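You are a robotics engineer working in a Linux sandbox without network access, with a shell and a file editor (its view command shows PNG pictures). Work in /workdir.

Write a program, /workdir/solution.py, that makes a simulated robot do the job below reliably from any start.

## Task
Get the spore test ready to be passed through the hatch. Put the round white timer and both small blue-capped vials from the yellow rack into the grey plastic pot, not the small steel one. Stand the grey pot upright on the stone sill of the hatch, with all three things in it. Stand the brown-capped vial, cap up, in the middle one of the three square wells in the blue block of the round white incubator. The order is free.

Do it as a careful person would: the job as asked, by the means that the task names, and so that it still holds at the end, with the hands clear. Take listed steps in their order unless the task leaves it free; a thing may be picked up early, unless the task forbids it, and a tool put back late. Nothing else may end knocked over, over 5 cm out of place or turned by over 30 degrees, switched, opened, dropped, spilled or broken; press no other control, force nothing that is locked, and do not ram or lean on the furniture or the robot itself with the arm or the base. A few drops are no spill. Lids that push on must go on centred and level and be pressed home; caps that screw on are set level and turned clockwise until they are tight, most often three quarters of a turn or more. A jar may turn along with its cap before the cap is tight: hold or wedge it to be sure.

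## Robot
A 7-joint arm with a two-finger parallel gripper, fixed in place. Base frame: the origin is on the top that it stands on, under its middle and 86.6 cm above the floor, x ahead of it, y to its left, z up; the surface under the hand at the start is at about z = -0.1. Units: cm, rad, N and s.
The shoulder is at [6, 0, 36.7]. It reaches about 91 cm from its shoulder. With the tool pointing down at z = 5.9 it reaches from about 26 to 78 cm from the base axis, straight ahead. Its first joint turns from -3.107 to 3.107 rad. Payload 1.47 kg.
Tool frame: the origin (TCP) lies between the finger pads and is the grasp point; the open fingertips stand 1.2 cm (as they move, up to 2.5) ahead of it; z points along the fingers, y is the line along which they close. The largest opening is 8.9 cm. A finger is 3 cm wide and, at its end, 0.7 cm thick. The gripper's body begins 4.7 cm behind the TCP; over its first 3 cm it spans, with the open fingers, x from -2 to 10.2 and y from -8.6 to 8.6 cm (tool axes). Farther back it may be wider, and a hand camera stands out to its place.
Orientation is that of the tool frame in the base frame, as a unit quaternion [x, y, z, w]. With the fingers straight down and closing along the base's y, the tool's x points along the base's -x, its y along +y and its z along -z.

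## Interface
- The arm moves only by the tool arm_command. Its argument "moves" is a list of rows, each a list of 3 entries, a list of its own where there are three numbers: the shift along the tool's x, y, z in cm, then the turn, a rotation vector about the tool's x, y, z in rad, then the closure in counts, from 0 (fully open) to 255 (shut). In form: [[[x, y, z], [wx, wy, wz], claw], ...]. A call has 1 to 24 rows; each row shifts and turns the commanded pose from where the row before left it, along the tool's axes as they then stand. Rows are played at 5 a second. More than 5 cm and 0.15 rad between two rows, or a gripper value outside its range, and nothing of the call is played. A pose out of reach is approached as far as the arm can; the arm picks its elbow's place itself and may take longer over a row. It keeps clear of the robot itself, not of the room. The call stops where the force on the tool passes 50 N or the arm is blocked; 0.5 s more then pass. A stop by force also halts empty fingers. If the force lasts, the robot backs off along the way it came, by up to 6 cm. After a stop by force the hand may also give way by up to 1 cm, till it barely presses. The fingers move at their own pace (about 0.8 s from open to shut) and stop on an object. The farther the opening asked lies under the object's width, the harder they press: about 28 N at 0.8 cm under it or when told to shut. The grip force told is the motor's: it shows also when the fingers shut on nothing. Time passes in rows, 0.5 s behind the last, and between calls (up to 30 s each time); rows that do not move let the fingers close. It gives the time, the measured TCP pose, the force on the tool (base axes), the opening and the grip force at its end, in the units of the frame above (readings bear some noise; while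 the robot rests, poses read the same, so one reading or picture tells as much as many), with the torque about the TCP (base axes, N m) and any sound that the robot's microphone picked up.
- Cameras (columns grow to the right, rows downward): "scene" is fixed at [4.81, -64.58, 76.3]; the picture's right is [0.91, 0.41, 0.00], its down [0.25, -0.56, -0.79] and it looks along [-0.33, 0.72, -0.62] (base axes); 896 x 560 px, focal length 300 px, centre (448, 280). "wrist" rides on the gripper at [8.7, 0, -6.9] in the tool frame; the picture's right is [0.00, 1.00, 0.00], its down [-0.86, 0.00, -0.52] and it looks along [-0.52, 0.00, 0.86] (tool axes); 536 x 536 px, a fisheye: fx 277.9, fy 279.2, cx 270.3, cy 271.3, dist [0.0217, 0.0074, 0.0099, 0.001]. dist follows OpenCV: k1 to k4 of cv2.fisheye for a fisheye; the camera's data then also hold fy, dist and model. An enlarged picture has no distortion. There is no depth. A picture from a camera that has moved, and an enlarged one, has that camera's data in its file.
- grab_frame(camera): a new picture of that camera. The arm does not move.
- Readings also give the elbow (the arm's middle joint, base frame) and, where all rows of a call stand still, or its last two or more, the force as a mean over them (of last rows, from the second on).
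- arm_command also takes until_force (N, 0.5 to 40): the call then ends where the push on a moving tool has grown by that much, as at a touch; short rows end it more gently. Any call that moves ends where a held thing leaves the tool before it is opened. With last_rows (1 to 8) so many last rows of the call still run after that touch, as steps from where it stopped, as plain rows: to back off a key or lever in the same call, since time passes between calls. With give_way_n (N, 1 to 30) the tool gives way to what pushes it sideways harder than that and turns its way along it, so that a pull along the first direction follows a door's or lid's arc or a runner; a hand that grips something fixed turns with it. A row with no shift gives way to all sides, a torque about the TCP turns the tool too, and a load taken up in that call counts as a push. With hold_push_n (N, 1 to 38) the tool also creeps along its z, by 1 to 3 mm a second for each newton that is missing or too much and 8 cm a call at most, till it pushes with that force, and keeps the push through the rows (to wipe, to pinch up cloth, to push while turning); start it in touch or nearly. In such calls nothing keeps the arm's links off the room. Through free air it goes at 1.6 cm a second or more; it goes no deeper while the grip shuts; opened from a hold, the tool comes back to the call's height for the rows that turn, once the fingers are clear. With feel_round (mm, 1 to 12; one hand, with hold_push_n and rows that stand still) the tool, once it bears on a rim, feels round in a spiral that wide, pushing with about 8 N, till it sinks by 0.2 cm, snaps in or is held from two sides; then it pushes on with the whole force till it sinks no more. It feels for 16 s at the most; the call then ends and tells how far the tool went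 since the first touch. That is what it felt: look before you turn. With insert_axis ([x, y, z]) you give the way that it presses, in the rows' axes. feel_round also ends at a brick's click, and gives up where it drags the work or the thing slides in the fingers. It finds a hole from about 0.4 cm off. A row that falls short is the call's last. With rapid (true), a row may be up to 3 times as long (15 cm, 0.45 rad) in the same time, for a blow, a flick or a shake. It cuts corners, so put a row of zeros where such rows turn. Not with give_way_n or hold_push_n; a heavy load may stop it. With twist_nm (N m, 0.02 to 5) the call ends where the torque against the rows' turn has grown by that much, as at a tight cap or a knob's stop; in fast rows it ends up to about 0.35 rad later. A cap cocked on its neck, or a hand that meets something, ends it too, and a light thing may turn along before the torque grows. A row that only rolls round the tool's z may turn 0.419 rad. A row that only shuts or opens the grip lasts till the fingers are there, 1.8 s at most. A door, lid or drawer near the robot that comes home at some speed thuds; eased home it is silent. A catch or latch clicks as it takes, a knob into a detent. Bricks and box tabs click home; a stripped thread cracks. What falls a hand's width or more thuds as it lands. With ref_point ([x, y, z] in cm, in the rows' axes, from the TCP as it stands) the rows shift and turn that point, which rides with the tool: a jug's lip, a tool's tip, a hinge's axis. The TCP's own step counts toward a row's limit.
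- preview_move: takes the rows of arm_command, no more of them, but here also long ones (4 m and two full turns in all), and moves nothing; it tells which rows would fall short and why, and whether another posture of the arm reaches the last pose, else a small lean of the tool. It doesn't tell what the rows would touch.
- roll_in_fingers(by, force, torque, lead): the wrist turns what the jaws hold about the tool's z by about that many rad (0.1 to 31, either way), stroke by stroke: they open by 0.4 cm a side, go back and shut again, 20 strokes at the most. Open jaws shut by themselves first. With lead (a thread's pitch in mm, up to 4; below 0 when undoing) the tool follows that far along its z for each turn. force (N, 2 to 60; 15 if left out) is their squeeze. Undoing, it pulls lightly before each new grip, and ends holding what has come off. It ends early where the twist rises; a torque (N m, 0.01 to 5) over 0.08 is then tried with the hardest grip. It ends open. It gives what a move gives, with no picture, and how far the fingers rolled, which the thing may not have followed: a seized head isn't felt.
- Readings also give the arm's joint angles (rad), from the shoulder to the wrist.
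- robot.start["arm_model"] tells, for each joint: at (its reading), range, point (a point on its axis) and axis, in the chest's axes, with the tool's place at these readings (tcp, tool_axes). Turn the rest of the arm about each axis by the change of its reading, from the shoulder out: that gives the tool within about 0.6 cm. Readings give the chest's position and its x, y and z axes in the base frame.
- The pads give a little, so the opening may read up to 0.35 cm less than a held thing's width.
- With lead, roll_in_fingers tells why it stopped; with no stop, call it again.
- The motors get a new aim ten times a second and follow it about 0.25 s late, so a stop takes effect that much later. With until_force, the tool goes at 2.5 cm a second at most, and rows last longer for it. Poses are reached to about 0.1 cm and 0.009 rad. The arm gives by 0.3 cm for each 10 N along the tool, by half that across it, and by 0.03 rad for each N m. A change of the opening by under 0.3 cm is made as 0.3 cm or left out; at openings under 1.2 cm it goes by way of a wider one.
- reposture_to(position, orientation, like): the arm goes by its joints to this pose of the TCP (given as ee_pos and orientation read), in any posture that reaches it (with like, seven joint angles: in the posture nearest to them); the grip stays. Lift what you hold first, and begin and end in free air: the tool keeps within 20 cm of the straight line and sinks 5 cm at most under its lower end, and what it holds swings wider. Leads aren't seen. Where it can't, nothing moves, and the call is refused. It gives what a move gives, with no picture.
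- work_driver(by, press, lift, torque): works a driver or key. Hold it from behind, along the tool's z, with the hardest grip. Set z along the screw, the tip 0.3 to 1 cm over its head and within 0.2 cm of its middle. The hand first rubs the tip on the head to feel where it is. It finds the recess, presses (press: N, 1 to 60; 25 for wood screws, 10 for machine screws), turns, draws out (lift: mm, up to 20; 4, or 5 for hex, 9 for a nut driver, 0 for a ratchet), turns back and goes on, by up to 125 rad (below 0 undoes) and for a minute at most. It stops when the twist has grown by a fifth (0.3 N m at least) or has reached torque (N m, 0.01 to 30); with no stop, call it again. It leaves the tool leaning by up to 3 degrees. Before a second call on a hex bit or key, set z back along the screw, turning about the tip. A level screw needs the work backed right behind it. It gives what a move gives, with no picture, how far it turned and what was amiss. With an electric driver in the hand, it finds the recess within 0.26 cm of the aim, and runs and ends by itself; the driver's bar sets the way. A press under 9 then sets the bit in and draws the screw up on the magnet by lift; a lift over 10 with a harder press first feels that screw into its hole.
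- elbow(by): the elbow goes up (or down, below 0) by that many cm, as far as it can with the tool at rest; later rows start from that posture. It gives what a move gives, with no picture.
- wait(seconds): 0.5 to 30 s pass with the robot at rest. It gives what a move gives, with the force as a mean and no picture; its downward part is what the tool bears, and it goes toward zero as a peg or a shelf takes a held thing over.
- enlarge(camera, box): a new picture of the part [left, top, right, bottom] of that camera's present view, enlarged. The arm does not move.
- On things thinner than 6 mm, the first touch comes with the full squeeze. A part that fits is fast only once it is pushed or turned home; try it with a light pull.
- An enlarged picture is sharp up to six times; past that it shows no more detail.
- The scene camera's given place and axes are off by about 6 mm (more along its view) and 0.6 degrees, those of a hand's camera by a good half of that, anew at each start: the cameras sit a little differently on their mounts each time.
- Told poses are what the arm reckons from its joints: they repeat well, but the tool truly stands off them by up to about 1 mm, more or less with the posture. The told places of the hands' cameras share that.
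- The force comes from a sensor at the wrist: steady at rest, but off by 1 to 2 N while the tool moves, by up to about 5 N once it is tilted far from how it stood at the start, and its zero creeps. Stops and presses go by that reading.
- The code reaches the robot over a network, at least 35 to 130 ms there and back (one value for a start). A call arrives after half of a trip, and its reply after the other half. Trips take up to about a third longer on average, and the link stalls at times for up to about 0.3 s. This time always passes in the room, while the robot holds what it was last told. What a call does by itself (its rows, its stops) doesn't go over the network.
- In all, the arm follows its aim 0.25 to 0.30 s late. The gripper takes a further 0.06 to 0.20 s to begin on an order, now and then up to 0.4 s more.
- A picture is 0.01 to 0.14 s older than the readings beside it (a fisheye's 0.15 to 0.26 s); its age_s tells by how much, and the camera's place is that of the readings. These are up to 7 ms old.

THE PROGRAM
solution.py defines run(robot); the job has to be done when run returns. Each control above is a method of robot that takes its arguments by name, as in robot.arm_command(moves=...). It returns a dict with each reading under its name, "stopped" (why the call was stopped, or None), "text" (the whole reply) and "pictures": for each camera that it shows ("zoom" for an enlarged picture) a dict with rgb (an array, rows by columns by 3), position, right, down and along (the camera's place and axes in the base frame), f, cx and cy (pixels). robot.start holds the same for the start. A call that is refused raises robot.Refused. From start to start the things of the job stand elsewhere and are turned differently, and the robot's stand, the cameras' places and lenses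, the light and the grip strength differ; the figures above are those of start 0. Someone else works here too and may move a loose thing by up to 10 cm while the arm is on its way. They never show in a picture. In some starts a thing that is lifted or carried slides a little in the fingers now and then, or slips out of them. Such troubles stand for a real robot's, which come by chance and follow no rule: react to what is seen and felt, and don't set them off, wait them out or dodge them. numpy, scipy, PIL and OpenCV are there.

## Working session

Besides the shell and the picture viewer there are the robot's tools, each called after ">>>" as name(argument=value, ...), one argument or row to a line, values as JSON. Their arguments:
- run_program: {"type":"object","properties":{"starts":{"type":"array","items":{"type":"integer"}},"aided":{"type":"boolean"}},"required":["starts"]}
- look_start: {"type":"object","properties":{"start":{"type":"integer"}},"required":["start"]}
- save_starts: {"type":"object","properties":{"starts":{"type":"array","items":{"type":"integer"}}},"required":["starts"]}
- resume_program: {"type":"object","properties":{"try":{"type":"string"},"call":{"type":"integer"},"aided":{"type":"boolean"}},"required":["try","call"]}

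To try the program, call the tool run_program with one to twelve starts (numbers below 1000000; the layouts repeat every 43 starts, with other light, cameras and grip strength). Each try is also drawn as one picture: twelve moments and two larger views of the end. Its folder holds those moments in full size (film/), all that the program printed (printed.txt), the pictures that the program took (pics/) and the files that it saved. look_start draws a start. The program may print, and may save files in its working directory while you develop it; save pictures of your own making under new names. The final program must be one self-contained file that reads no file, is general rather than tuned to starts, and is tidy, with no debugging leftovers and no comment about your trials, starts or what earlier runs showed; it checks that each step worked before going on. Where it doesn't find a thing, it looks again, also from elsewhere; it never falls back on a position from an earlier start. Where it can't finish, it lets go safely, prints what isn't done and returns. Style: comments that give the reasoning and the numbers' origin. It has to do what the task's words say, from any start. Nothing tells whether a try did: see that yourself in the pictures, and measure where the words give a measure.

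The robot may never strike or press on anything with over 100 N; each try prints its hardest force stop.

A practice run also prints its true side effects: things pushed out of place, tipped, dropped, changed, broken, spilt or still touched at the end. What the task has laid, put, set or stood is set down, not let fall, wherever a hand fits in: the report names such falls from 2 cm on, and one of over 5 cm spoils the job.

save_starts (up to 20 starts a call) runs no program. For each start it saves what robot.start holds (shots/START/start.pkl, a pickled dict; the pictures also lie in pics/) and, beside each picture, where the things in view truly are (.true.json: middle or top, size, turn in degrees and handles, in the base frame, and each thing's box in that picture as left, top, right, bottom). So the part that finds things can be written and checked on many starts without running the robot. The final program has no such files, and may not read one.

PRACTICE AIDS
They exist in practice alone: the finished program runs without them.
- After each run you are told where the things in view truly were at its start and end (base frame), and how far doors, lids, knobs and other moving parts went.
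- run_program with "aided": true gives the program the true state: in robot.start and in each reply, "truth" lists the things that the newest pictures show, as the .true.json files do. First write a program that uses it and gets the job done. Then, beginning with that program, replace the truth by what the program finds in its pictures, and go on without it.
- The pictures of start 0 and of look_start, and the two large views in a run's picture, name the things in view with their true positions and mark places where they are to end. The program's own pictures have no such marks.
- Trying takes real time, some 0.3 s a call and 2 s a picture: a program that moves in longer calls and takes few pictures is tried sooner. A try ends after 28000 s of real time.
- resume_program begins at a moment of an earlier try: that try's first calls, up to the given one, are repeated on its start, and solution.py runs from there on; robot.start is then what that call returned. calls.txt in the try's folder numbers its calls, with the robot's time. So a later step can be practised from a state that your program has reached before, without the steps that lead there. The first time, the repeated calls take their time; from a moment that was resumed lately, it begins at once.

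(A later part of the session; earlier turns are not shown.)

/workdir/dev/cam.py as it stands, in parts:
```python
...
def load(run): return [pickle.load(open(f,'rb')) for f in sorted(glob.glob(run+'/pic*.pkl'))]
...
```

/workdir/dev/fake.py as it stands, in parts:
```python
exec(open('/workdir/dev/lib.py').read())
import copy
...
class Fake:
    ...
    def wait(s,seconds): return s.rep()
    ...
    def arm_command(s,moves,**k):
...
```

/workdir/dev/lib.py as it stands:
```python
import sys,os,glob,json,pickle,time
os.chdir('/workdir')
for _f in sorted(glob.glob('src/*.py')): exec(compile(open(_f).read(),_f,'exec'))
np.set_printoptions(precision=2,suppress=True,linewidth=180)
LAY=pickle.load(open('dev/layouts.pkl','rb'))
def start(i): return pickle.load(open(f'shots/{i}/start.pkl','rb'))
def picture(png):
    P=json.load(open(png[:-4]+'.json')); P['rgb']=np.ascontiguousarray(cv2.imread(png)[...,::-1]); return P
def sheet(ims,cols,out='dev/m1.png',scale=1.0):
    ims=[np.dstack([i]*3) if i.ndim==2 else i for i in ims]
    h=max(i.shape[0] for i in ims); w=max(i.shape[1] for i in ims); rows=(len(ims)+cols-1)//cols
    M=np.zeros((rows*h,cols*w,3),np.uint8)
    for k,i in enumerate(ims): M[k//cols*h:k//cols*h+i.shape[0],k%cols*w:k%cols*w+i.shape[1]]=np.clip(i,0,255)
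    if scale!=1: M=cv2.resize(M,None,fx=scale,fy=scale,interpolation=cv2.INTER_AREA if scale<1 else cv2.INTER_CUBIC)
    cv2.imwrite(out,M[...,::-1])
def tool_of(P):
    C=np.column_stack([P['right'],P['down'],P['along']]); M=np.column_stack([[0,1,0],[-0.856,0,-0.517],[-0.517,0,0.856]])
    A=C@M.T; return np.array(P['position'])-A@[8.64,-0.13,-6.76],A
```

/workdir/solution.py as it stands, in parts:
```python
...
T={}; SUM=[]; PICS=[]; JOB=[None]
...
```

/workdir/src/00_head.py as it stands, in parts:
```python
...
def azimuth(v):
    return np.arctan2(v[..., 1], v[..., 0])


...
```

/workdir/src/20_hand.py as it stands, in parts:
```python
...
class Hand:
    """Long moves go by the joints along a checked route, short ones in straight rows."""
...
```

>>> run_program(
  starts=[2,3,4,5,6,7,8,9,14,19,21,31],
  aided=true,
)

```text
start 2: the program ran to its end; ended at 279 s after 183 calls; force stops 0; side effects: none; picture: runs/012_start2/film.png
truly, at the start (base frame, cm): kitchen timer middle [22.6, -24.6, 0.8], turned -151.0 degrees; drip pot middle [21.4, 12.0, 2.2], turned -21.0 degrees; blue-capped control spore vial middle [50.7, -11.4, 2.5], turned -5.0 degrees; blue-capped processed spore vial middle [54.9, -11.8, 2.5], turned -5.0 degrees; hatch sill top [12.3, 42.1, 6.9], turned -5.0 degrees; brown-capped processed spore vial middle [46.6, -11.1, 2.5], turned -5.0 degrees; incubator middle well top [84.1, 1.7, 3.1], turned -5.0 degrees; hatch right bolt middle [50.4, 27.5, 56.4], slid to 0.0 (shut 0.0, open 4.0)
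truly, at the end (base frame, cm): kitchen timer middle [32.8, 39.7, 9.0], turned -102.0 degrees; drip pot middle [34.0, 39.6, 10.0], turned -64.0 degrees; blue-capped control spore vial middle [36.8, 40.5, 7.9], turned 21.0 degrees; blue-capped processed spore vial middle [36.7, 37.6, 10.1], turned 25.0 degrees; hatch sill top [12.3, 42.1, 6.9], turned -5.0 degrees; brown-capped processed spore vial middle [84.0, 1.7, 5.9], turned 10.0 degrees; incubator middle well top [84.1, 1.7, 3.1], turned -5.0 degrees; dial middle [32.8, 39.7, 12.1], turned to 0.0 degrees (shut 0.0, open 355.0); gallipot middle [61.9, 11.7, 1.3], turned -5.0 degrees; hatch right bolt middle [50.4, 27.5, 56.4], slid to 0.0 (shut 0.0, open 4.0)
truly, parts that move: hatch right bolt slides from 0 (shut) to 40 (open) mm: 0 at the start, 0 to 0 on the way, 0 at the end; dial turns from 0 (shut) to 355 (open) degrees: 0 at the start, 0 to 0 on the way, 0 at the end
brown op1.20 dz0.02; timer op6.19 dz0.06; blue- op1.20 dz0.02; blue- op1.20 dz0.29; grey  op0.77 dz-0.01; end t 278.9 calls 183 pics 43 cpu 9

start 3: the program ran to its end; ended at 267 s after 183 calls; force stops 0; side effects: none; picture: runs/012_start3/film.png
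truly, at the start (base frame, cm): kitchen timer middle [22.2, -7.7, 1.1], turned -133.0 degrees; drip pot middle [52.7, 10.4, 2.4], turned -5.0 degrees; blue-capped control spore vial middle [58.4, -7.5, 2.8], turned 2.0 degrees; blue-capped processed spore vial middle [62.6, -7.4, 2.8], turned 2.0 degrees; brown-capped processed spore vial middle [54.2, -7.6, 2.8], turned 2.0 degrees; incubator middle well top [90.1, 9.4, 3.4], turned 2.0 degrees; dial middle [22.2, -7.7, 4.1], turned to 0.0 degrees (shut 0.0, open 355.0); vial rack middle [60.5, -7.4, 0.9], turned 2.0 degrees
truly, at the end (base frame, cm): kitchen timer middle [34.7, 41.6, 9.3], turned -112.0 degrees; drip pot middle [36.0, 41.4, 10.2], turned -17.0 degrees; blue-capped control spore vial middle [39.3, 40.9, 8.7], turned 20.0 degrees; blue-capped processed spore vial middle [36.9, 38.6, 8.1], turned -59.0 degrees; hatch sill top [14.2, 41.3, 7.2], turned 2.0 degrees; brown-capped processed spore vial middle [90.1, 9.3, 6.2], turned 18.0 degrees; incubator middle well top [90.1, 9.4, 3.4], turned 2.0 degrees; dial middle [34.7, 41.6, 12.3], turned to 0.3 degrees (shut 0.0, open 355.0); gallipot middle [66.9, 16.7, 1.6], turned 2.0 degrees
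truly, parts that move: dial turns from 0 (shut) to 355 (open) degrees: 0 at the start, 0 to 0.3 on the way, 0.3 at the end
   ! kitchen timer moved 0.5 t=208.7 call 141 [51.4, 9.8, 1.6] 1
brown op1.19 dz0.01; timer op6.16 dz0.07; blue- op1.24 dz-0.02; blue- op1.24 dz0.38; grey  op0.73 dz0.02; end t 266.7 calls 183 pics 43 cpu 7

start 4: the program ran to its end; ended at 291 s after 206 calls; force stops 0; side effects: none; picture: runs/012_start4/film.png
truly, at the start (base frame, cm): kitchen timer middle [28.0, -13.0, 0.8], turned 117.0 degrees; drip pot middle [48.0, -13.2, 2.1], turned -18.0 degrees; blue-capped control spore vial middle [35.5, -38.0, 2.5], turned -43.0 degrees; blue-capped processed spore vial middle [38.6, -40.9, 2.5], turned -43.0 degrees; hatch sill top [38.7, 27.8, 6.9], turned -43.0 degrees; brown-capped processed spore vial middle [32.5, -35.1, 2.5], turned -43.0 degrees; incubator middle well top [69.8, -48.4, 3.1], turned -43.0 degrees; vial rack middle [37.1, -39.4, 0.6], turned -43.0 degrees; dial middle [28.0, -13.0, 3.9], turned to 0.0 degrees (shut 0.0, open 355.0)
truly, at the end (base frame, cm): kitchen timer middle [56.1, 11.8, 9.0], turned 112.0 degrees; drip pot middle [54.8, 12.3, 9.9], turned -23.0 degrees; blue-capped control spore vial middle [51.6, 13.1, 7.9], turned 169.0 degrees; blue-capped processed spore vial middle [52.6, 12.6, 7.8], turned -15.0 degrees; hatch sill top [38.7, 27.8, 6.9], turned -43.0 degrees; brown-capped processed spore vial middle [69.8, -48.3, 5.9], turned -7.0 degrees; incubator middle well top [69.8, -48.4, 3.1], turned -43.0 degrees; dial middle [56.1, 11.8, 12.1], turned to 0.2 degrees (shut 0.0, open 355.0); gallipot middle [58.6, -26.8, 1.3], turned -43.0 degrees
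truly, parts that move: dial turns from 0 (shut) to 355 (open) degrees: 0 at the start, 0 to 0.2 on the way, 0.2 at the end
   [arm_command] call 51 t=72.5 stopped in row 20: the held thing left the tool; the commanded pose is now the measured one [-0.1, 0.3, -0.3] []
Looking again: the brown-capped vial slipped out of the fingers.
brown op1.16 timer op6.21 dz0.07; blue- op1.24 dz0.05; blue- op1.24 dz0.39; grey  op0.88 dz0.10; end t 290.9 calls 206 pics 51 cpu 9

start 5: the program ran to its end; ended at 452 s after 330 calls; force stops 0; side effects: none; picture: runs/012_start5/film.png
truly, at the start (base frame, cm): kitchen timer middle [17.6, -41.6, 1.6], turned 144.0 degrees; drip pot middle [36.9, -12.1, 2.9], turned 147.0 degrees; blue-capped control spore vial middle [34.6, -40.8, 3.3], turned -45.0 degrees; blue-capped processed spore vial middle [37.6, -43.8, 3.3], turned -45.0 degrees; hatch sill top [39.2, 24.9, 7.7], turned -45.0 degrees; brown-capped processed spore vial middle [31.6, -37.9, 3.3], turned -45.0 degrees; incubator middle well top [68.7, -52.0, 3.9], turned -45.0 degrees; dial middle [17.6, -41.6, 4.7], turned to 0.0 degrees (shut 0.0, open 355.0); vial rack middle [36.1, -42.3, 1.4], turned -45.0 degrees
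truly, at the end (base frame, cm): kitchen timer middle [55.7, 8.3, 9.8], turned -173.0 degrees; drip pot middle [54.6, 8.9, 10.7], turned 146.0 degrees; blue-capped control spore vial middle [51.8, 9.1, 8.6], turned 9.0 degrees; blue-capped processed spore vial middle [42.9, -22.4, 0.4], turned -21.0 degrees; hatch sill top [39.2, 24.9, 7.7], turned -45.0 degrees; brown-capped processed spore vial middle [68.6, -51.9, 6.7], turned -28.0 degrees; incubator middle well top [68.7, -52.0, 3.9], turned -45.0 degrees; dial middle [55.7, 8.3, 12.9], turned to 0.0 degrees (shut 0.0, open 355.0); gallipot middle [58.0, -30.1, 2.1], turned -45.0 degrees; hatch right bolt middle [59.3, -10.7, 57.2], slid to 0.0 (shut 0.0, open 4.0)
truly, parts that move: dial turns from 0 (shut) to 355 (open) degrees: 0 at the start, 0 to 0 on the way, 0 at the end; hatch right bolt slides from 0 (shut) to 40 (open) mm: 0 at the start, 0 to 0 on the way, 0 at the end
   [reposture_to] call 123 t=172.9 the held thing left the tool; the commanded pose is now the measured one [-0.5, 0.7, -0.8] []
Looking again: a move was cut short (the held thing left the tool; the commanded pose is now the measured one).
Looking again: the fingers met something beside the blue-capped vial.
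Looking again: the fingers met something beside the blue-capped vial.
Looking again: the fingers met something beside the blue-capped vial.
brown op1.20 dz-0.00; timer op6.20 dz0.08; blue- op1.20 dz0.05; blue- op1.24 grey  op0.88 dz-0.04; end t 452.4 calls 330 pics 85 cpu 12

start 6: the program ran to its end; ended at 250 s after 183 calls; force stops 0; side effects: none; picture: runs/012_start6/film.png
truly, at the start (base frame, cm): kitchen timer middle [12.4, -16.5, 1.1], turned -98.0 degrees; drip pot middle [34.9, -6.6, 2.4], turned 140.0 degrees; blue-capped control spore vial middle [38.4, -37.9, 2.8], turned -45.0 degrees; blue-capped processed spore vial middle [41.4, -40.8, 2.8], turned -45.0 degrees; hatch sill top [43.0, 27.9, 7.2], turned -45.0 degrees; brown-capped processed spore vial middle [35.4, -34.9, 2.8], turned -45.0 degrees; incubator middle well top [72.5, -49.0, 3.4], turned -45.0 degrees; vial rack middle [39.9, -39.3, 0.9], turned -45.0 degrees; gallipot middle [61.7, -27.2, 1.6], turned -45.0 degrees; dial middle [12.4, -16.5, 4.2], turned to 0.0 degrees (shut 0.0, open 355.0); hatch right bolt middle [63.0, -7.7, 56.6], slid to 0.0 (shut 0.0, open 4.0)
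truly, at the end (base frame, cm): kitchen timer middle [57.0, 12.6, 9.3], turned -64.0 degrees; drip pot middle [58.1, 11.8, 10.2], turned 98.0 degrees; blue-capped control spore vial middle [59.7, 8.7, 10.4], turned -61.0 degrees; blue-capped processed spore vial middle [61.3, 10.5, 10.4], turned -23.0 degrees; hatch sill top [43.0, 27.9, 7.2], turned -45.0 degrees; brown-capped processed spore vial middle [72.3, -49.0, 6.2], turned -30.0 degrees; incubator middle well top [72.5, -49.0, 3.4], turned -45.0 degrees; dial middle [57.0, 12.6, 12.4], turned to 0.1 degrees (shut 0.0, open 355.0); gallipot middle [61.7, -27.2, 1.6], turned -45.0 degrees; hatch right bolt middle [63.0, -7.7, 56.6], slid to 0.0 (shut 0.0, open 4.0)
truly, parts that move: dial turns from 0 (shut) to 355 (open) degrees: 0 at the start, 0 to 0.1 on the way, 0.1 at the end; hatch right bolt slides from 0 (shut) to 40 (open) mm: 0 at the start, 0 to 0 on the way, 0 at the end
  held brown-capped vial off [-0.15  0.1   0.09] tilt 1
   ! kitchen timer moved 0.5 t=193.9 call 140 [33.6, -7.1, 1.6] 1
   ! drip pot moved 0.5 t=193.9 call 140 [34.9, -7.1, 2.5] 1
brown op1.24 dz0.12; timer op6.17 dz0.05; blue- op1.24 dz0.02; blue- op1.24 dz0.41; grey  op0.28 dz-0.03; end t 249.5 calls 183 pics 43 cpu 7

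start 7: the program ran to its end; ended at 259 s after 182 calls; force stops 0; side effects: none; picture: runs/012_start7/film.png
truly, at the start (base frame, cm): kitchen timer middle [13.3, -21.6, 1.3], turned 53.0 degrees; drip pot middle [37.5, 13.6, 2.6], turned 156.0 degrees; blue-capped control spore vial middle [52.7, -9.7, 3.0], turned 2.0 degrees; blue-capped processed spore vial middle [56.9, -9.5, 3.0], turned 2.0 degrees; hatch sill top [7.8, 38.6, 7.4], turned 2.0 degrees; brown-capped processed spore vial middle [48.5, -9.9, 3.0], turned 2.0 degrees; incubator middle well top [84.1, 7.6, 3.6], turned 2.0 degrees; vial rack middle [54.8, -9.6, 1.1], turned 2.0 degrees; hatch right bolt middle [47.4, 28.9, 56.8], slid to 0.0 (shut 0.0, open 4.0); gallipot middle [60.8, 14.7, 1.8], turned 2.0 degrees
truly, at the end (base frame, cm): kitchen timer middle [28.7, 40.0, 9.5], turned 76.0 degrees; drip pot middle [29.5, 39.0, 10.4], turned 67.0 degrees; blue-capped control spore vial middle [30.2, 35.6, 10.6], turned -53.0 degrees; blue-capped processed spore vial middle [32.3, 36.8, 10.6], turned -10.0 degrees; hatch sill top [7.8, 38.6, 7.4], turned 2.0 degrees; brown-capped processed spore vial middle [84.0, 7.6, 6.4], turned 21.0 degrees; incubator middle well top [84.1, 7.6, 3.6], turned 2.0 degrees; dial middle [28.7, 40.0, 12.5], turned to 0.1 degrees (shut 0.0, open 355.0); gallipot middle [60.8, 14.7, 1.8], turned 2.0 degrees; hatch right bolt middle [47.4, 28.9, 56.8], slid to 0.0 (shut 0.0, open 4.0)
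truly, parts that move: hatch right bolt slides from 0 (shut) to 40 (open) mm: 0 at the start, 0 to 0 on the way, 0 at the end; dial turns from 0 (shut) to 355 (open) degrees: 0 at the start, 0 to 0.2 on the way, 0.1 at the end
brown op1.15 dz0.14; timer op6.19 dz0.24; blue- op1.20 dz0.02; blue- op1.15 dz0.34; grey  op0.84 dz0.01; end t 258.9 calls 182 pics 43 cpu 9

start 8: the program ran to its end; ended at 254 s after 183 calls; force stops 0; side effects: none; picture: runs/012_start8/film.png
truly, at the start (base frame, cm): kitchen timer middle [15.5, -27.8, 1.3], turned -138.0 degrees; drip pot middle [45.5, -20.4, 2.6], turned 26.0 degrees; blue-capped control spore vial middle [35.4, -44.6, 3.0], turned -45.0 degrees; blue-capped processed spore vial middle [38.4, -47.5, 3.0], turned -45.0 degrees; hatch sill top [40.0, 21.2, 7.4], turned -45.0 degrees; brown-capped processed spore vial middle [32.4, -41.6, 3.0], turned -45.0 degrees; incubator middle well top [69.5, -55.7, 3.6], turned -45.0 degrees; gallipot middle [58.8, -33.9, 1.8], turned -45.0 degrees; vial rack middle [36.9, -46.0, 1.1], turned -45.0 degrees; dial middle [15.5, -27.8, 4.4], turned to 0.0 degrees (shut 0.0, open 355.0); hatch right bolt middle [60.0, -14.4, 56.9], slid to 0.0 (shut 0.0, open 4.0)
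truly, at the end (base frame, cm): kitchen timer middle [55.6, 4.9, 9.5], turned -100.0 degrees; drip pot middle [54.7, 5.6, 10.4], turned 18.0 degrees; blue-capped control spore vial middle [51.7, 5.6, 9.7], turned -38.0 degrees; blue-capped processed spore vial middle [54.4, 8.7, 8.3], turned -80.0 degrees; hatch sill top [40.0, 21.2, 7.4], turned -45.0 degrees; brown-capped processed spore vial middle [69.4, -55.7, 6.4], turned -27.0 degrees; incubator middle well top [69.5, -55.7, 3.6], turned -45.0 degrees; dial middle [55.6, 4.9, 12.6], turned to 0.5 degrees (shut 0.0, open 355.0); gallipot middle [58.8, -33.9, 1.8], turned -45.0 degrees; hatch right bolt middle [60.0, -14.4, 56.9], slid to 0.0 (shut 0.0, open 4.0)
truly, parts that move: dial turns from 0 (shut) to 355 (open) degrees: 0 at the start, 0 to 0.5 on the way, 0.5 at the end; hatch right bolt slides from 0 (shut) to 40 (open) mm: 0 at the start, 0 to 0 on the way, 0 at the end
   ! kitchen timer moved 0.6 t=200.5 call 141 [45.8, -20.9, 1.7] 0
   ! drip pot moved 0.6 t=200.5 call 141 [44.8, -20.4, 2.6] 0
  held grey pot off [-0.51  0.31 -0.06] tilt 0
  refit grey pot [-0.64  0.17  0.  ] 0
brown op1.20 dz0.07; timer op6.12 dz0.10; blue- op1.20 dz0.04; blue- op1.20 dz0.42; grey  op0.60 dz0.02; end t 254.1 calls 183 pics 43 cpu 7

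start 9: the program ran to its end; ended at 359 s after 266 calls; force stops 0; side effects: none; picture: runs/012_start9/film.png
truly, at the start (base frame, cm): kitchen timer middle [24.2, -6.1, 1.6], turned 7.0 degrees; drip pot middle [35.0, 3.4, 2.9], turned -64.0 degrees; blue-capped control spore vial middle [38.6, -33.8, 3.3], turned -44.0 degrees; blue-capped processed spore vial middle [41.6, -36.7, 3.3], turned -44.0 degrees; hatch sill top [42.1, 32.0, 7.7], turned -44.0 degrees; brown-capped processed spore vial middle [35.5, -30.9, 3.3], turned -44.0 degrees; incubator middle well top [72.8, -44.4, 3.9], turned -44.0 degrees; dial middle [24.2, -6.1, 4.6], turned to 0.0 degrees (shut 0.0, open 355.0); hatch right bolt middle [62.7, -3.2, 57.1], slid to 0.0 (shut 0.0, open 4.0)
truly, at the end (base frame, cm): kitchen timer middle [56.9, 17.1, 9.8], turned -19.0 degrees; drip pot middle [57.8, 16.3, 10.7], turned -109.0 degrees; blue-capped processed spore vial middle [59.0, 13.3, 9.2], turned -72.0 degrees; hatch sill top [42.1, 32.0, 7.7], turned -44.0 degrees; brown-capped processed spore vial middle [72.7, -44.3, 6.7], turned -29.0 degrees; incubator middle well top [72.8, -44.4, 3.9], turned -44.0 degrees; dial middle [56.9, 17.1, 12.8], turned to 0.2 degrees (shut 0.0, open 355.0); gallipot middle [61.7, -22.7, 2.1], turned -44.0 degrees
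truly, parts that move: dial turns from 0 (shut) to 355 (open) degrees: 0 at the start, 0 to 0.3 on the way, 0.2 at the end; hatch right bolt slides from 0 (shut) to 40 (open) mm: 0 at the start, 0 to 0 on the way, 0 at the end
   [arm_command] call 68 t=94.7 stopped in row 6: the held thing left the tool; the commanded pose is now the measured one [-0.2, -0.5, -0.1] []
Looking again: lifting the timer failed (stopped in row 6: the held thing left the tool; the commanded pose is now the measured one).
   [arm_command] call 160 t=221.1 stopped in row 4: the held thing left the tool; the commanded pose is now the measured one [0.0, -0.3, -0.4] []
Looking again: lifting the blue-capped vial failed (stopped in row 4: the held thing left the tool; the commanded pose is now the measured one).
brown op1.23 dz0.01; timer op6.12 dz0.03; blue- op1.23 dz0.03; blue- op1.17 dz0.36; grey  op0.88 dz-0.01; end t 359.4 calls 266 pics 65 cpu 10

start 14: the program ran to its end; ended at 258 s after 181 calls; force stops 0; side effects: none; picture: runs/012_start14/film.png
truly, at the start (base frame, cm): kitchen timer middle [20.9, -5.3, 1.0], turned 163.0 degrees; drip pot middle [49.1, -7.1, 2.3], turned -130.0 degrees; blue-capped control spore vial middle [39.3, -35.4, 2.6], turned -39.0 degrees; blue-capped processed spore vial middle [42.6, -38.1, 2.6], turned -39.0 degrees; hatch sill top [37.8, 30.4, 7.0], turned -39.0 degrees; brown-capped processed spore vial middle [36.1, -32.8, 2.6], turned -39.0 degrees; incubator middle well top [74.3, -43.4, 3.2], turned -39.0 degrees; hatch right bolt middle [61.0, -3.1, 56.5], slid to 0.0 (shut 0.0, open 4.0); gallipot middle [61.6, -22.6, 1.5], turned -39.0 degrees; dial middle [20.9, -5.3, 4.0], turned to 0.0 degrees (shut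 0.0, open 355.0); vial rack middle [41.0, -36.7, 0.7], turned -39.0 degrees
truly, at the end (base frame, cm): kitchen timer middle [53.6, 17.1, 9.2], turned 135.0 degrees; drip pot middle [54.5, 16.2, 10.1], turned -144.0 degrees; blue-capped control spore vial middle [55.2, 13.8, 8.0], turned -56.0 degrees; blue-capped processed spore vial middle [53.3, 13.5, 8.9], turned 106.0 degrees; hatch sill top [37.8, 30.4, 7.0], turned -39.0 degrees; brown-capped processed spore vial middle [74.3, -43.4, 6.0], turned -24.0 degrees; incubator middle well top [74.3, -43.4, 3.2], turned -39.0 degrees; dial middle [53.6, 17.1, 12.2], turned to 0.0 degrees (shut 0.0, open 355.0); gallipot middle [61.6, -22.6, 1.5], turned -39.0 degrees; hatch right bolt middle [61.0, -3.1, 56.5], slid to 0.0 (shut 0.0, open 4.0)
truly, parts that move: hatch right bolt slides from 0 (shut) to 40 (open) mm: 0 at the start, 0 to 0 on the way, 0 at the end; dial turns from 0 (shut) to 355 (open) degrees: 0 at the start, 0 to 0 on the way, 0 at the end
brown op1.25 dz-0.00; timer op6.20 dz0.07; blue- op1.25 dz0.05; blue- op1.25 dz0.46; grey  op0.88 dz-0.04; end t 257.4 calls 181 pics 43 cpu 7

start 19: the program ran to its end; ended at 260 s after 184 calls; force stops 0; side effects: none; picture: runs/012_start19/film.png
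truly, at the start (base frame, cm): kitchen timer middle [16.0, -13.9, 0.9], turned -68.0 degrees; drip pot middle [43.5, -14.9, 2.2], turned -155.0 degrees; blue-capped control spore vial middle [36.3, -44.8, 2.5], turned -49.0 degrees; blue-capped processed spore vial middle [39.0, -47.9, 2.5], turned -49.0 degrees; hatch sill top [45.7, 20.4, 6.9], turned -49.0 degrees; brown-capped processed spore vial middle [33.5, -41.6, 2.5], turned -49.0 degrees; incubator middle well top [69.4, -58.4, 3.1], turned -49.0 degrees; dial middle [16.0, -13.9, 3.9], turned to 0.0 degrees (shut 0.0, open 355.0); hatch right bolt middle [63.1, -16.5, 56.4], slid to 0.0 (shut 0.0, open 4.0)
truly, at the end (base frame, cm): kitchen timer middle [59.5, 4.0, 9.1], turned -74.0 degrees; drip pot middle [60.0, 3.1, 10.0], turned 172.0 degrees; blue-capped control spore vial middle [63.1, 2.7, 7.9], turned -9.0 degrees; blue-capped processed spore vial middle [59.8, -1.3, 10.1], turned -53.0 degrees; hatch sill top [45.7, 20.4, 6.9], turned -49.0 degrees; brown-capped processed spore vial middle [69.4, -58.5, 5.9], turned -33.0 degrees; incubator middle well top [69.4, -58.4, 3.1], turned -49.0 degrees; dial middle [59.5, 4.0, 12.1], turned to 0.5 degrees (shut 0.0, open 355.0); gallipot middle [60.3, -35.8, 1.4], turned -49.0 degrees; hatch right bolt middle [63.1, -16.5, 56.4], slid to 0.0 (shut 0.0, open 4.0)
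truly, parts that move: dial turns from 0 (shut) to 355 (open) degrees: 0 at the start, 0 to 0.5 on the way, 0.5 at the end; hatch right bolt slides from 0 (shut) to 40 (open) mm: 0 at the start, 0 to 0 on the way, 0 at the end; hatch sash window slides from 0 (shut) to 474 (open) mm: 473.6 at the start, 473.6 to 473.6 on the way, 473.6 at the end
   ! kitchen timer moved 0.7 t=205.2 call 142 [43.0, -14.7, 1.4] 1
  held grey pot off [ 0.37  0.33 -0.32] tilt 1
  refit grey pot [ 0.09 -0.5   0.  ] 0
brown op1.19 dz-0.04; timer op6.11 dz0.07; blue- op1.19 dz0.02; blue- op1.19 dz0.48; grey  op0.26 dz-0.01; end t 260.0 calls 184 pics 43 cpu 8

start 21: the program ran to its end; ended at 257 s after 184 calls; force stops 0; side effects: none; picture: runs/012_start21/film.png
truly, at the start (base frame, cm): kitchen timer middle [21.2, 3.5, 1.7], turned -150.0 degrees; drip pot middle [39.4, -20.1, 3.0], turned -49.0 degrees; blue-capped control spore vial middle [40.8, -38.3, 3.3], turned -44.0 degrees; blue-capped processed spore vial middle [43.8, -41.2, 3.3], turned -44.0 degrees; hatch sill top [45.2, 27.5, 7.7], turned -44.0 degrees; brown-capped processed spore vial middle [37.8, -35.3, 3.3], turned -44.0 degrees; incubator middle well top [74.9, -49.3, 3.9], turned -44.0 degrees; dial middle [21.2, 3.5, 4.7], turned to 0.0 degrees (shut 0.0, open 355.0); gallipot middle [64.1, -27.5, 2.2], turned -44.0 degrees; vial rack middle [42.3, -39.8, 1.4], turned -44.0 degrees
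truly, at the end (base frame, cm): kitchen timer middle [59.9, 12.5, 9.9], turned 149.0 degrees; drip pot middle [60.9, 11.6, 10.8], turned -66.0 degrees; blue-capped control spore vial middle [63.4, 11.6, 9.2], turned -19.0 degrees; blue-capped processed spore vial middle [62.2, 9.3, 8.7], turned -70.0 degrees; hatch sill top [45.2, 27.5, 7.7], turned -44.0 degrees; brown-capped processed spore vial middle [74.9, -49.4, 6.7], turned -30.0 degrees; incubator middle well top [74.9, -49.3, 3.9], turned -44.0 degrees; dial middle [59.9, 12.5, 12.9], turned to 0.0 degrees (shut 0.0, open 355.0); gallipot middle [64.1, -27.5, 2.2], turned -44.0 degrees
truly, parts that move: dial turns from 0 (shut) to 355 (open) degrees: 0 at the start, 0 to 0 on the way, 0 at the end
brown op1.23 dz0.16; timer op6.20 dz0.15; blue- op1.23 dz-0.01; blue- op1.23 dz0.50; grey  op0.88 dz0.05; end t 257.3 calls 184 pics 43 cpu 7

start 31: the program ran to its end; ended at 257 s after 183 calls; force stops 0; side effects: none; picture: runs/012_start31/film.png
truly, at the start (base frame, cm): kitchen timer middle [11.9, -18.7, 1.7], turned -80.0 degrees; drip pot middle [28.7, 9.5, 3.0], turned 20.0 degrees; blue-capped control spore vial middle [48.4, -4.2, 3.4], turned 2.0 degrees; blue-capped processed spore vial middle [52.6, -4.1, 3.4], turned 2.0 degrees; hatch sill top [4.0, 44.4, 7.8], turned 2.0 degrees; brown-capped processed spore vial middle [44.2, -4.3, 3.4], turned 2.0 degrees; incubator middle well top [80.0, 12.8, 4.0], turned 2.0 degrees; hatch right bolt middle [43.5, 34.4, 57.3], slid to 0.0 (shut 0.0, open 4.0); gallipot middle [56.7, 20.1, 2.2], turned 2.0 degrees
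truly, at the end (base frame, cm): kitchen timer middle [24.6, 44.4, 9.9], turned -3.0 degrees; drip pot middle [25.9, 44.6, 10.8], turned -9.0 degrees; blue-capped control spore vial middle [28.4, 44.9, 9.3], turned 42.0 degrees; blue-capped processed spore vial middle [27.4, 47.2, 8.7], turned 63.0 degrees; hatch sill top [4.0, 44.4, 7.8], turned 2.0 degrees; brown-capped processed spore vial middle [79.9, 12.8, 6.8], turned 17.0 degrees; incubator middle well top [80.0, 12.8, 4.0], turned 2.0 degrees; dial middle [24.6, 44.4, 13.0], turned to 0.1 degrees (shut 0.0, open 355.0); gallipot middle [56.7, 20.1, 2.2], turned 2.0 degrees; hatch right bolt middle [43.5, 34.4, 57.3], slid to 0.0 (shut 0.0, open 4.0)
truly, parts that move: hatch right bolt slides from 0 (shut) to 40 (open) mm: 0 at the start, 0 to 0 on the way, 0 at the end; dial turns from 0 (shut) to 355 (open) degrees: 0 at the start, 0 to 0.1 on the way, 0.1 at the end
brown op1.25 dz0.09; timer op6.16 dz0.08; blue- op1.21 dz0.03; blue- op1.25 dz0.42; grey  op0.86 dz-0.00; end t 256.5 calls 183 pics 43 cpu 8
```

```bash
cd /workdir; cat >> dev/lib.py <<'E'
def load_run(run):
    L=pickle.load(open(run+'/log.pkl','rb')); files=sorted(f for f in glob.glob(run+'/pics/*.png') if not os.path.basename(f).startswith('000'))
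    assert len(files)==len(L['pics']),(len(files),len(L['pics']))
    for p,f in zip(L['pics'],files): p['file']=f
    return L['pics']
E
cat > dev/t7.py <<'E'
exec(open('/workdir/dev/lib.py').read())
P=load_run(sys.argv[1]); ims=[]
for k,p in list(enumerate(P))[int(sys.argv[2]):int(sys.argv[3])]:
    im=picture(p['file'])['rgb']; im=cv2.resize(im,(536,536)); cv2.putText(im,'%d %s'%(k,'/'.join(p['stack'][1:3])),(5,25),0,0.8,(255,0,0),2); ims.append(im)
sheet(ims,7,scale=0.5)
E
python dev/t7.py runs/012_start7 0 43
```

```text
(no output)
```

View /workdir/dev/m1.png

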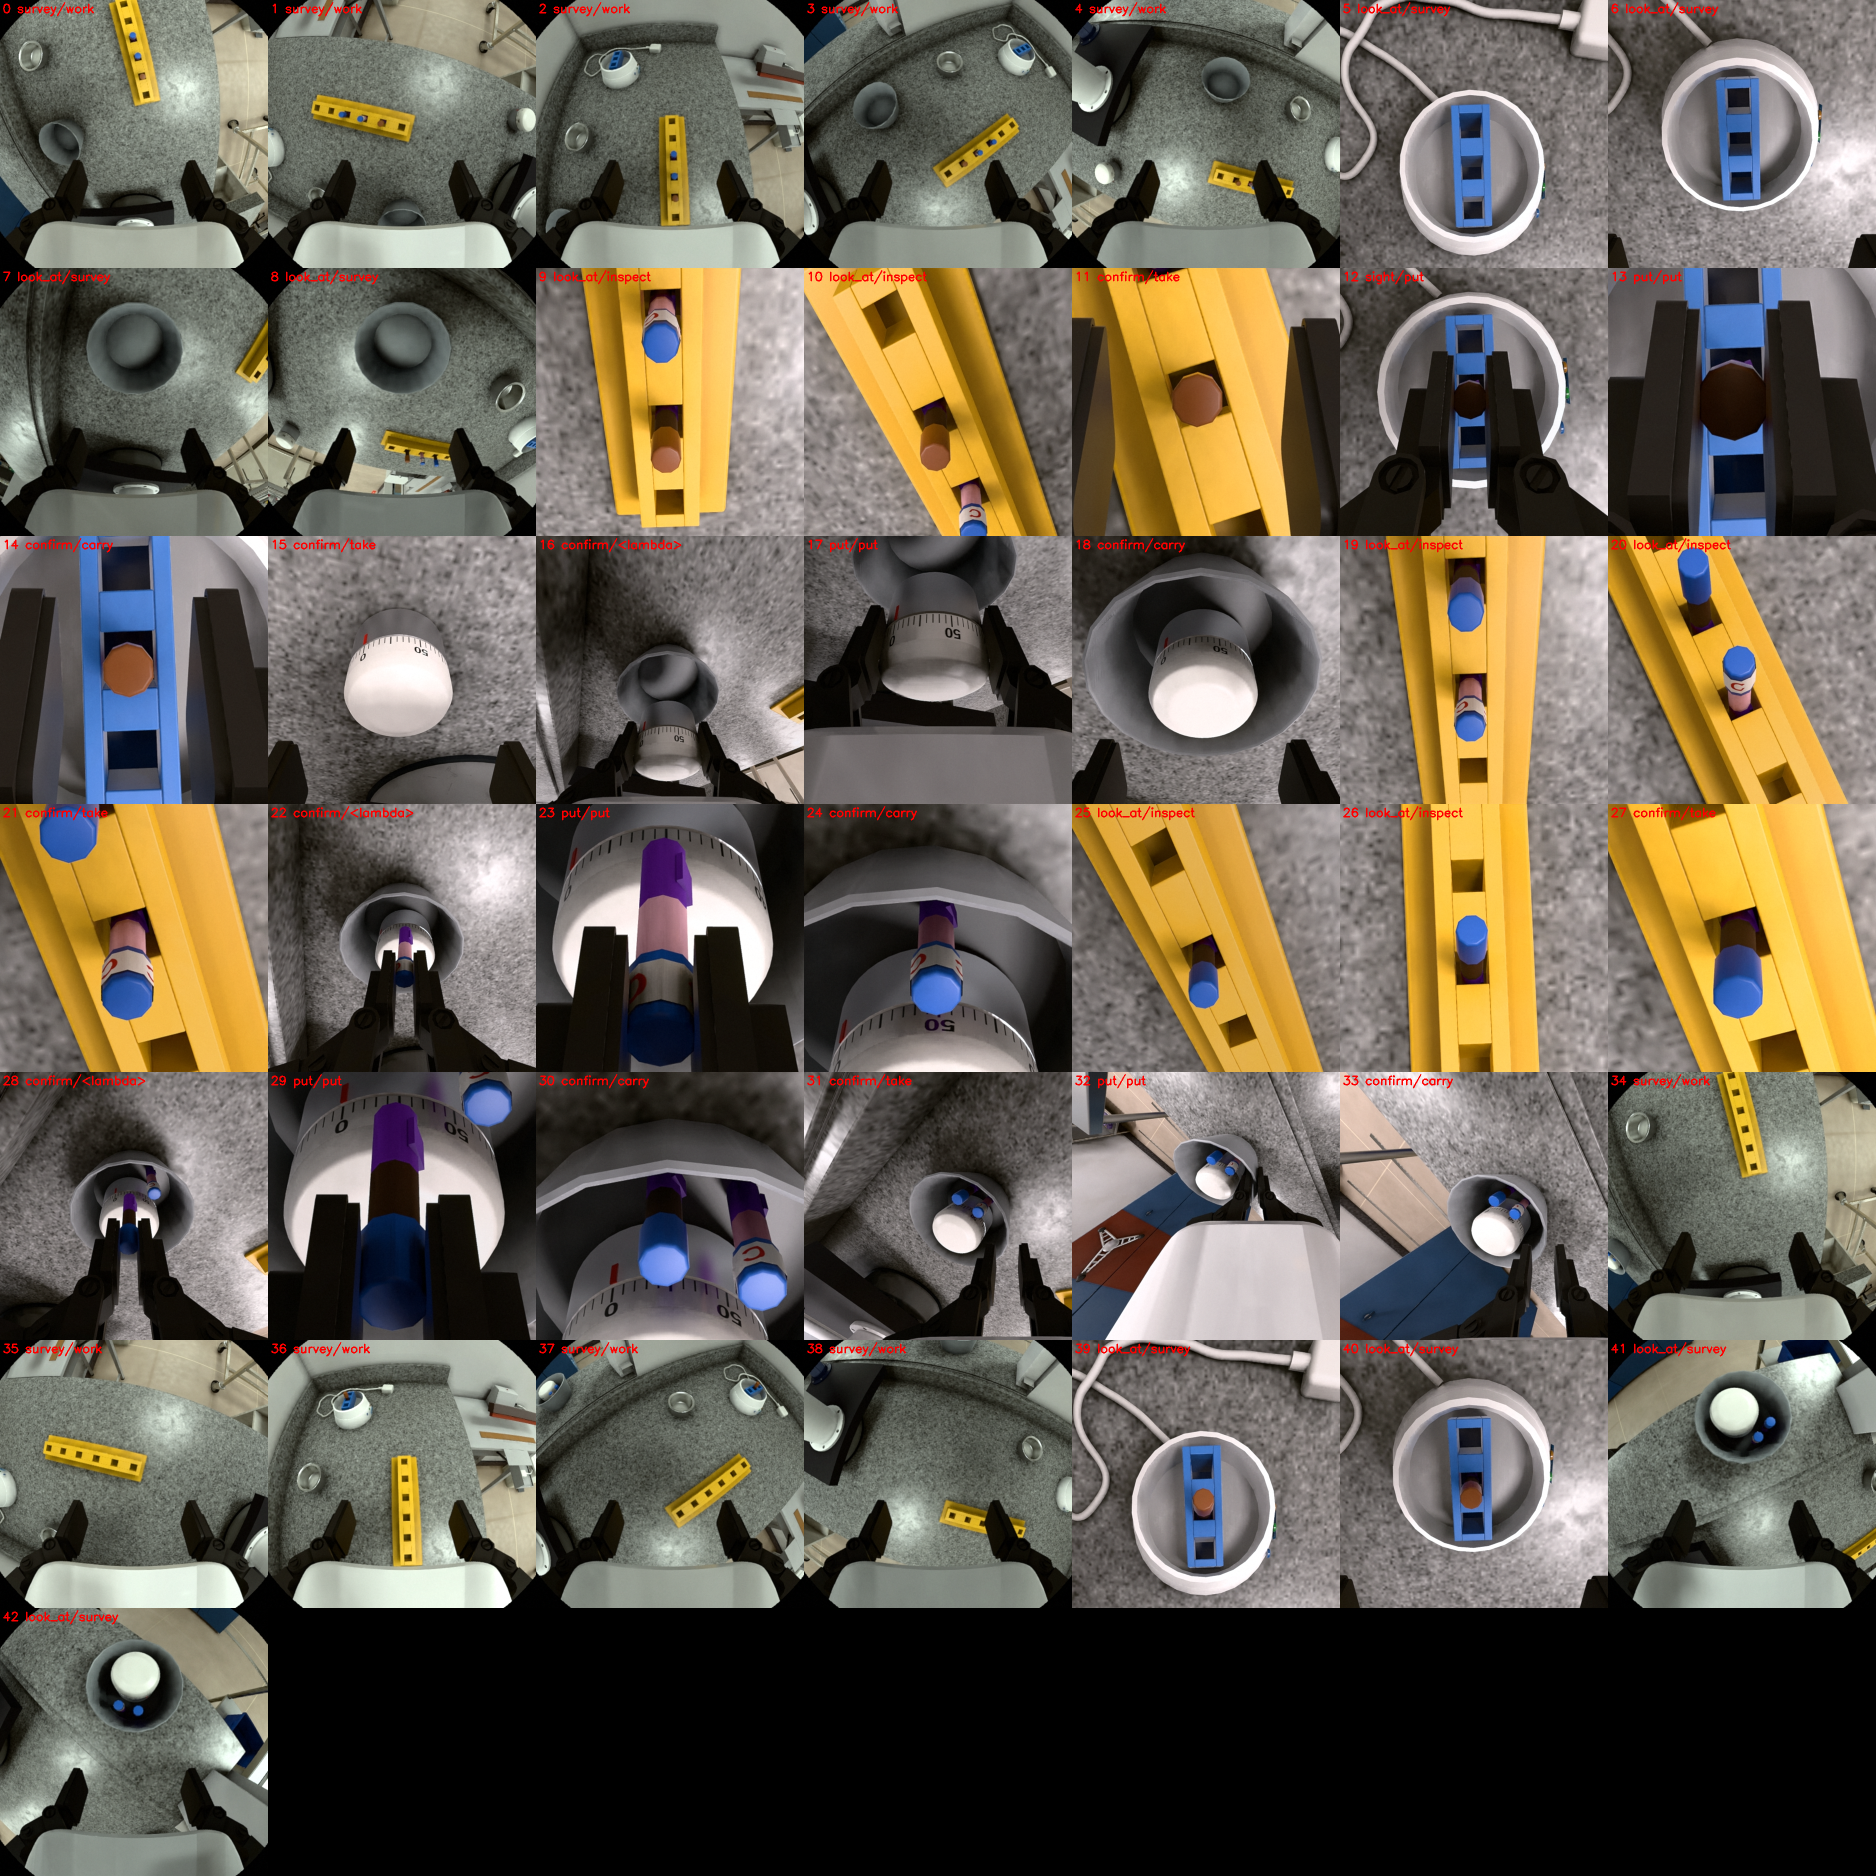

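```bash
cd /workdir; python - <<'E'
exec(open('/workdir/dev/lib.py').read())
P=load_run('runs/012_start7')
for k in (23,24,29,30):
    p=P[k]; T=p['truth']; pot=np.array(T['drip pot']['centre']); print(k,p['n'],p['pose'][0]-pot,azimuth(p['pose'][1][:,0]),[np.array(T[n]['centre'])-pot for n in ('kitchen timer','blue-capped control spore vial','blue-capped processed spore vial')],T['drip pot']['yaw'])
E
cat src/00_head.py src/10_arm.py src/15_things.py src/20_hand.py > solution.py; cat >> solution.py <<'E'
def run(robot):
    np.set_printoptions(precision=2,suppress=True)
    h=Hand(robot) if 'arm_model' in robot.start else None
    r=robot.wait(seconds=0.5); print(r['ee_pos'],r['mean force'] if 'mean force' in r else r['ft_force'],r['torque'])
    robot.arm_command(moves=[[[0,0,0.5],[0,0,0],238]]*13)
    for k in range(8):
        r=robot.arm_command(moves=[[[0,0,0.12],[0,0,0],238]]); print(r['ee_pos'],r['ft_force'],r['torque'],r['stopped'])
        if r['ft_force'][2]>8: break
    robot.enlarge(camera='wrist',box=[150,200,390,440])
E
```

```text
23 98 [ 3.47  0.62 11.67] 0.2648384098241096 [array([-1. , -0.6, -0.9]), array([3.4, 0.6, 7.5]), array([ 19.4, -23.1,   0.4])] 156.0
24 105 [ 3.37  0.6  10.29] 0.2648384098241096 [array([-1. , -0.6, -0.9]), array([3.5, 0.5, 0.2]), array([ 19.3, -23.1,   0.4])] 156.0
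29 125 [ 2.27  2.63 11.64] 0.7858936162864061 [array([-1. , -0.6, -0.9]), array([3.5, 0.5, 0.2]), array([2.3, 2.6, 7.5])] 156.0
30 132 [ 2.19  2.65 10.63] 0.7858936162864061 [array([-1. , -0.6, -0.9]), array([3.5, 0.5, 0.2]), array([2.3, 2.7, 0.2])] 156.0
```

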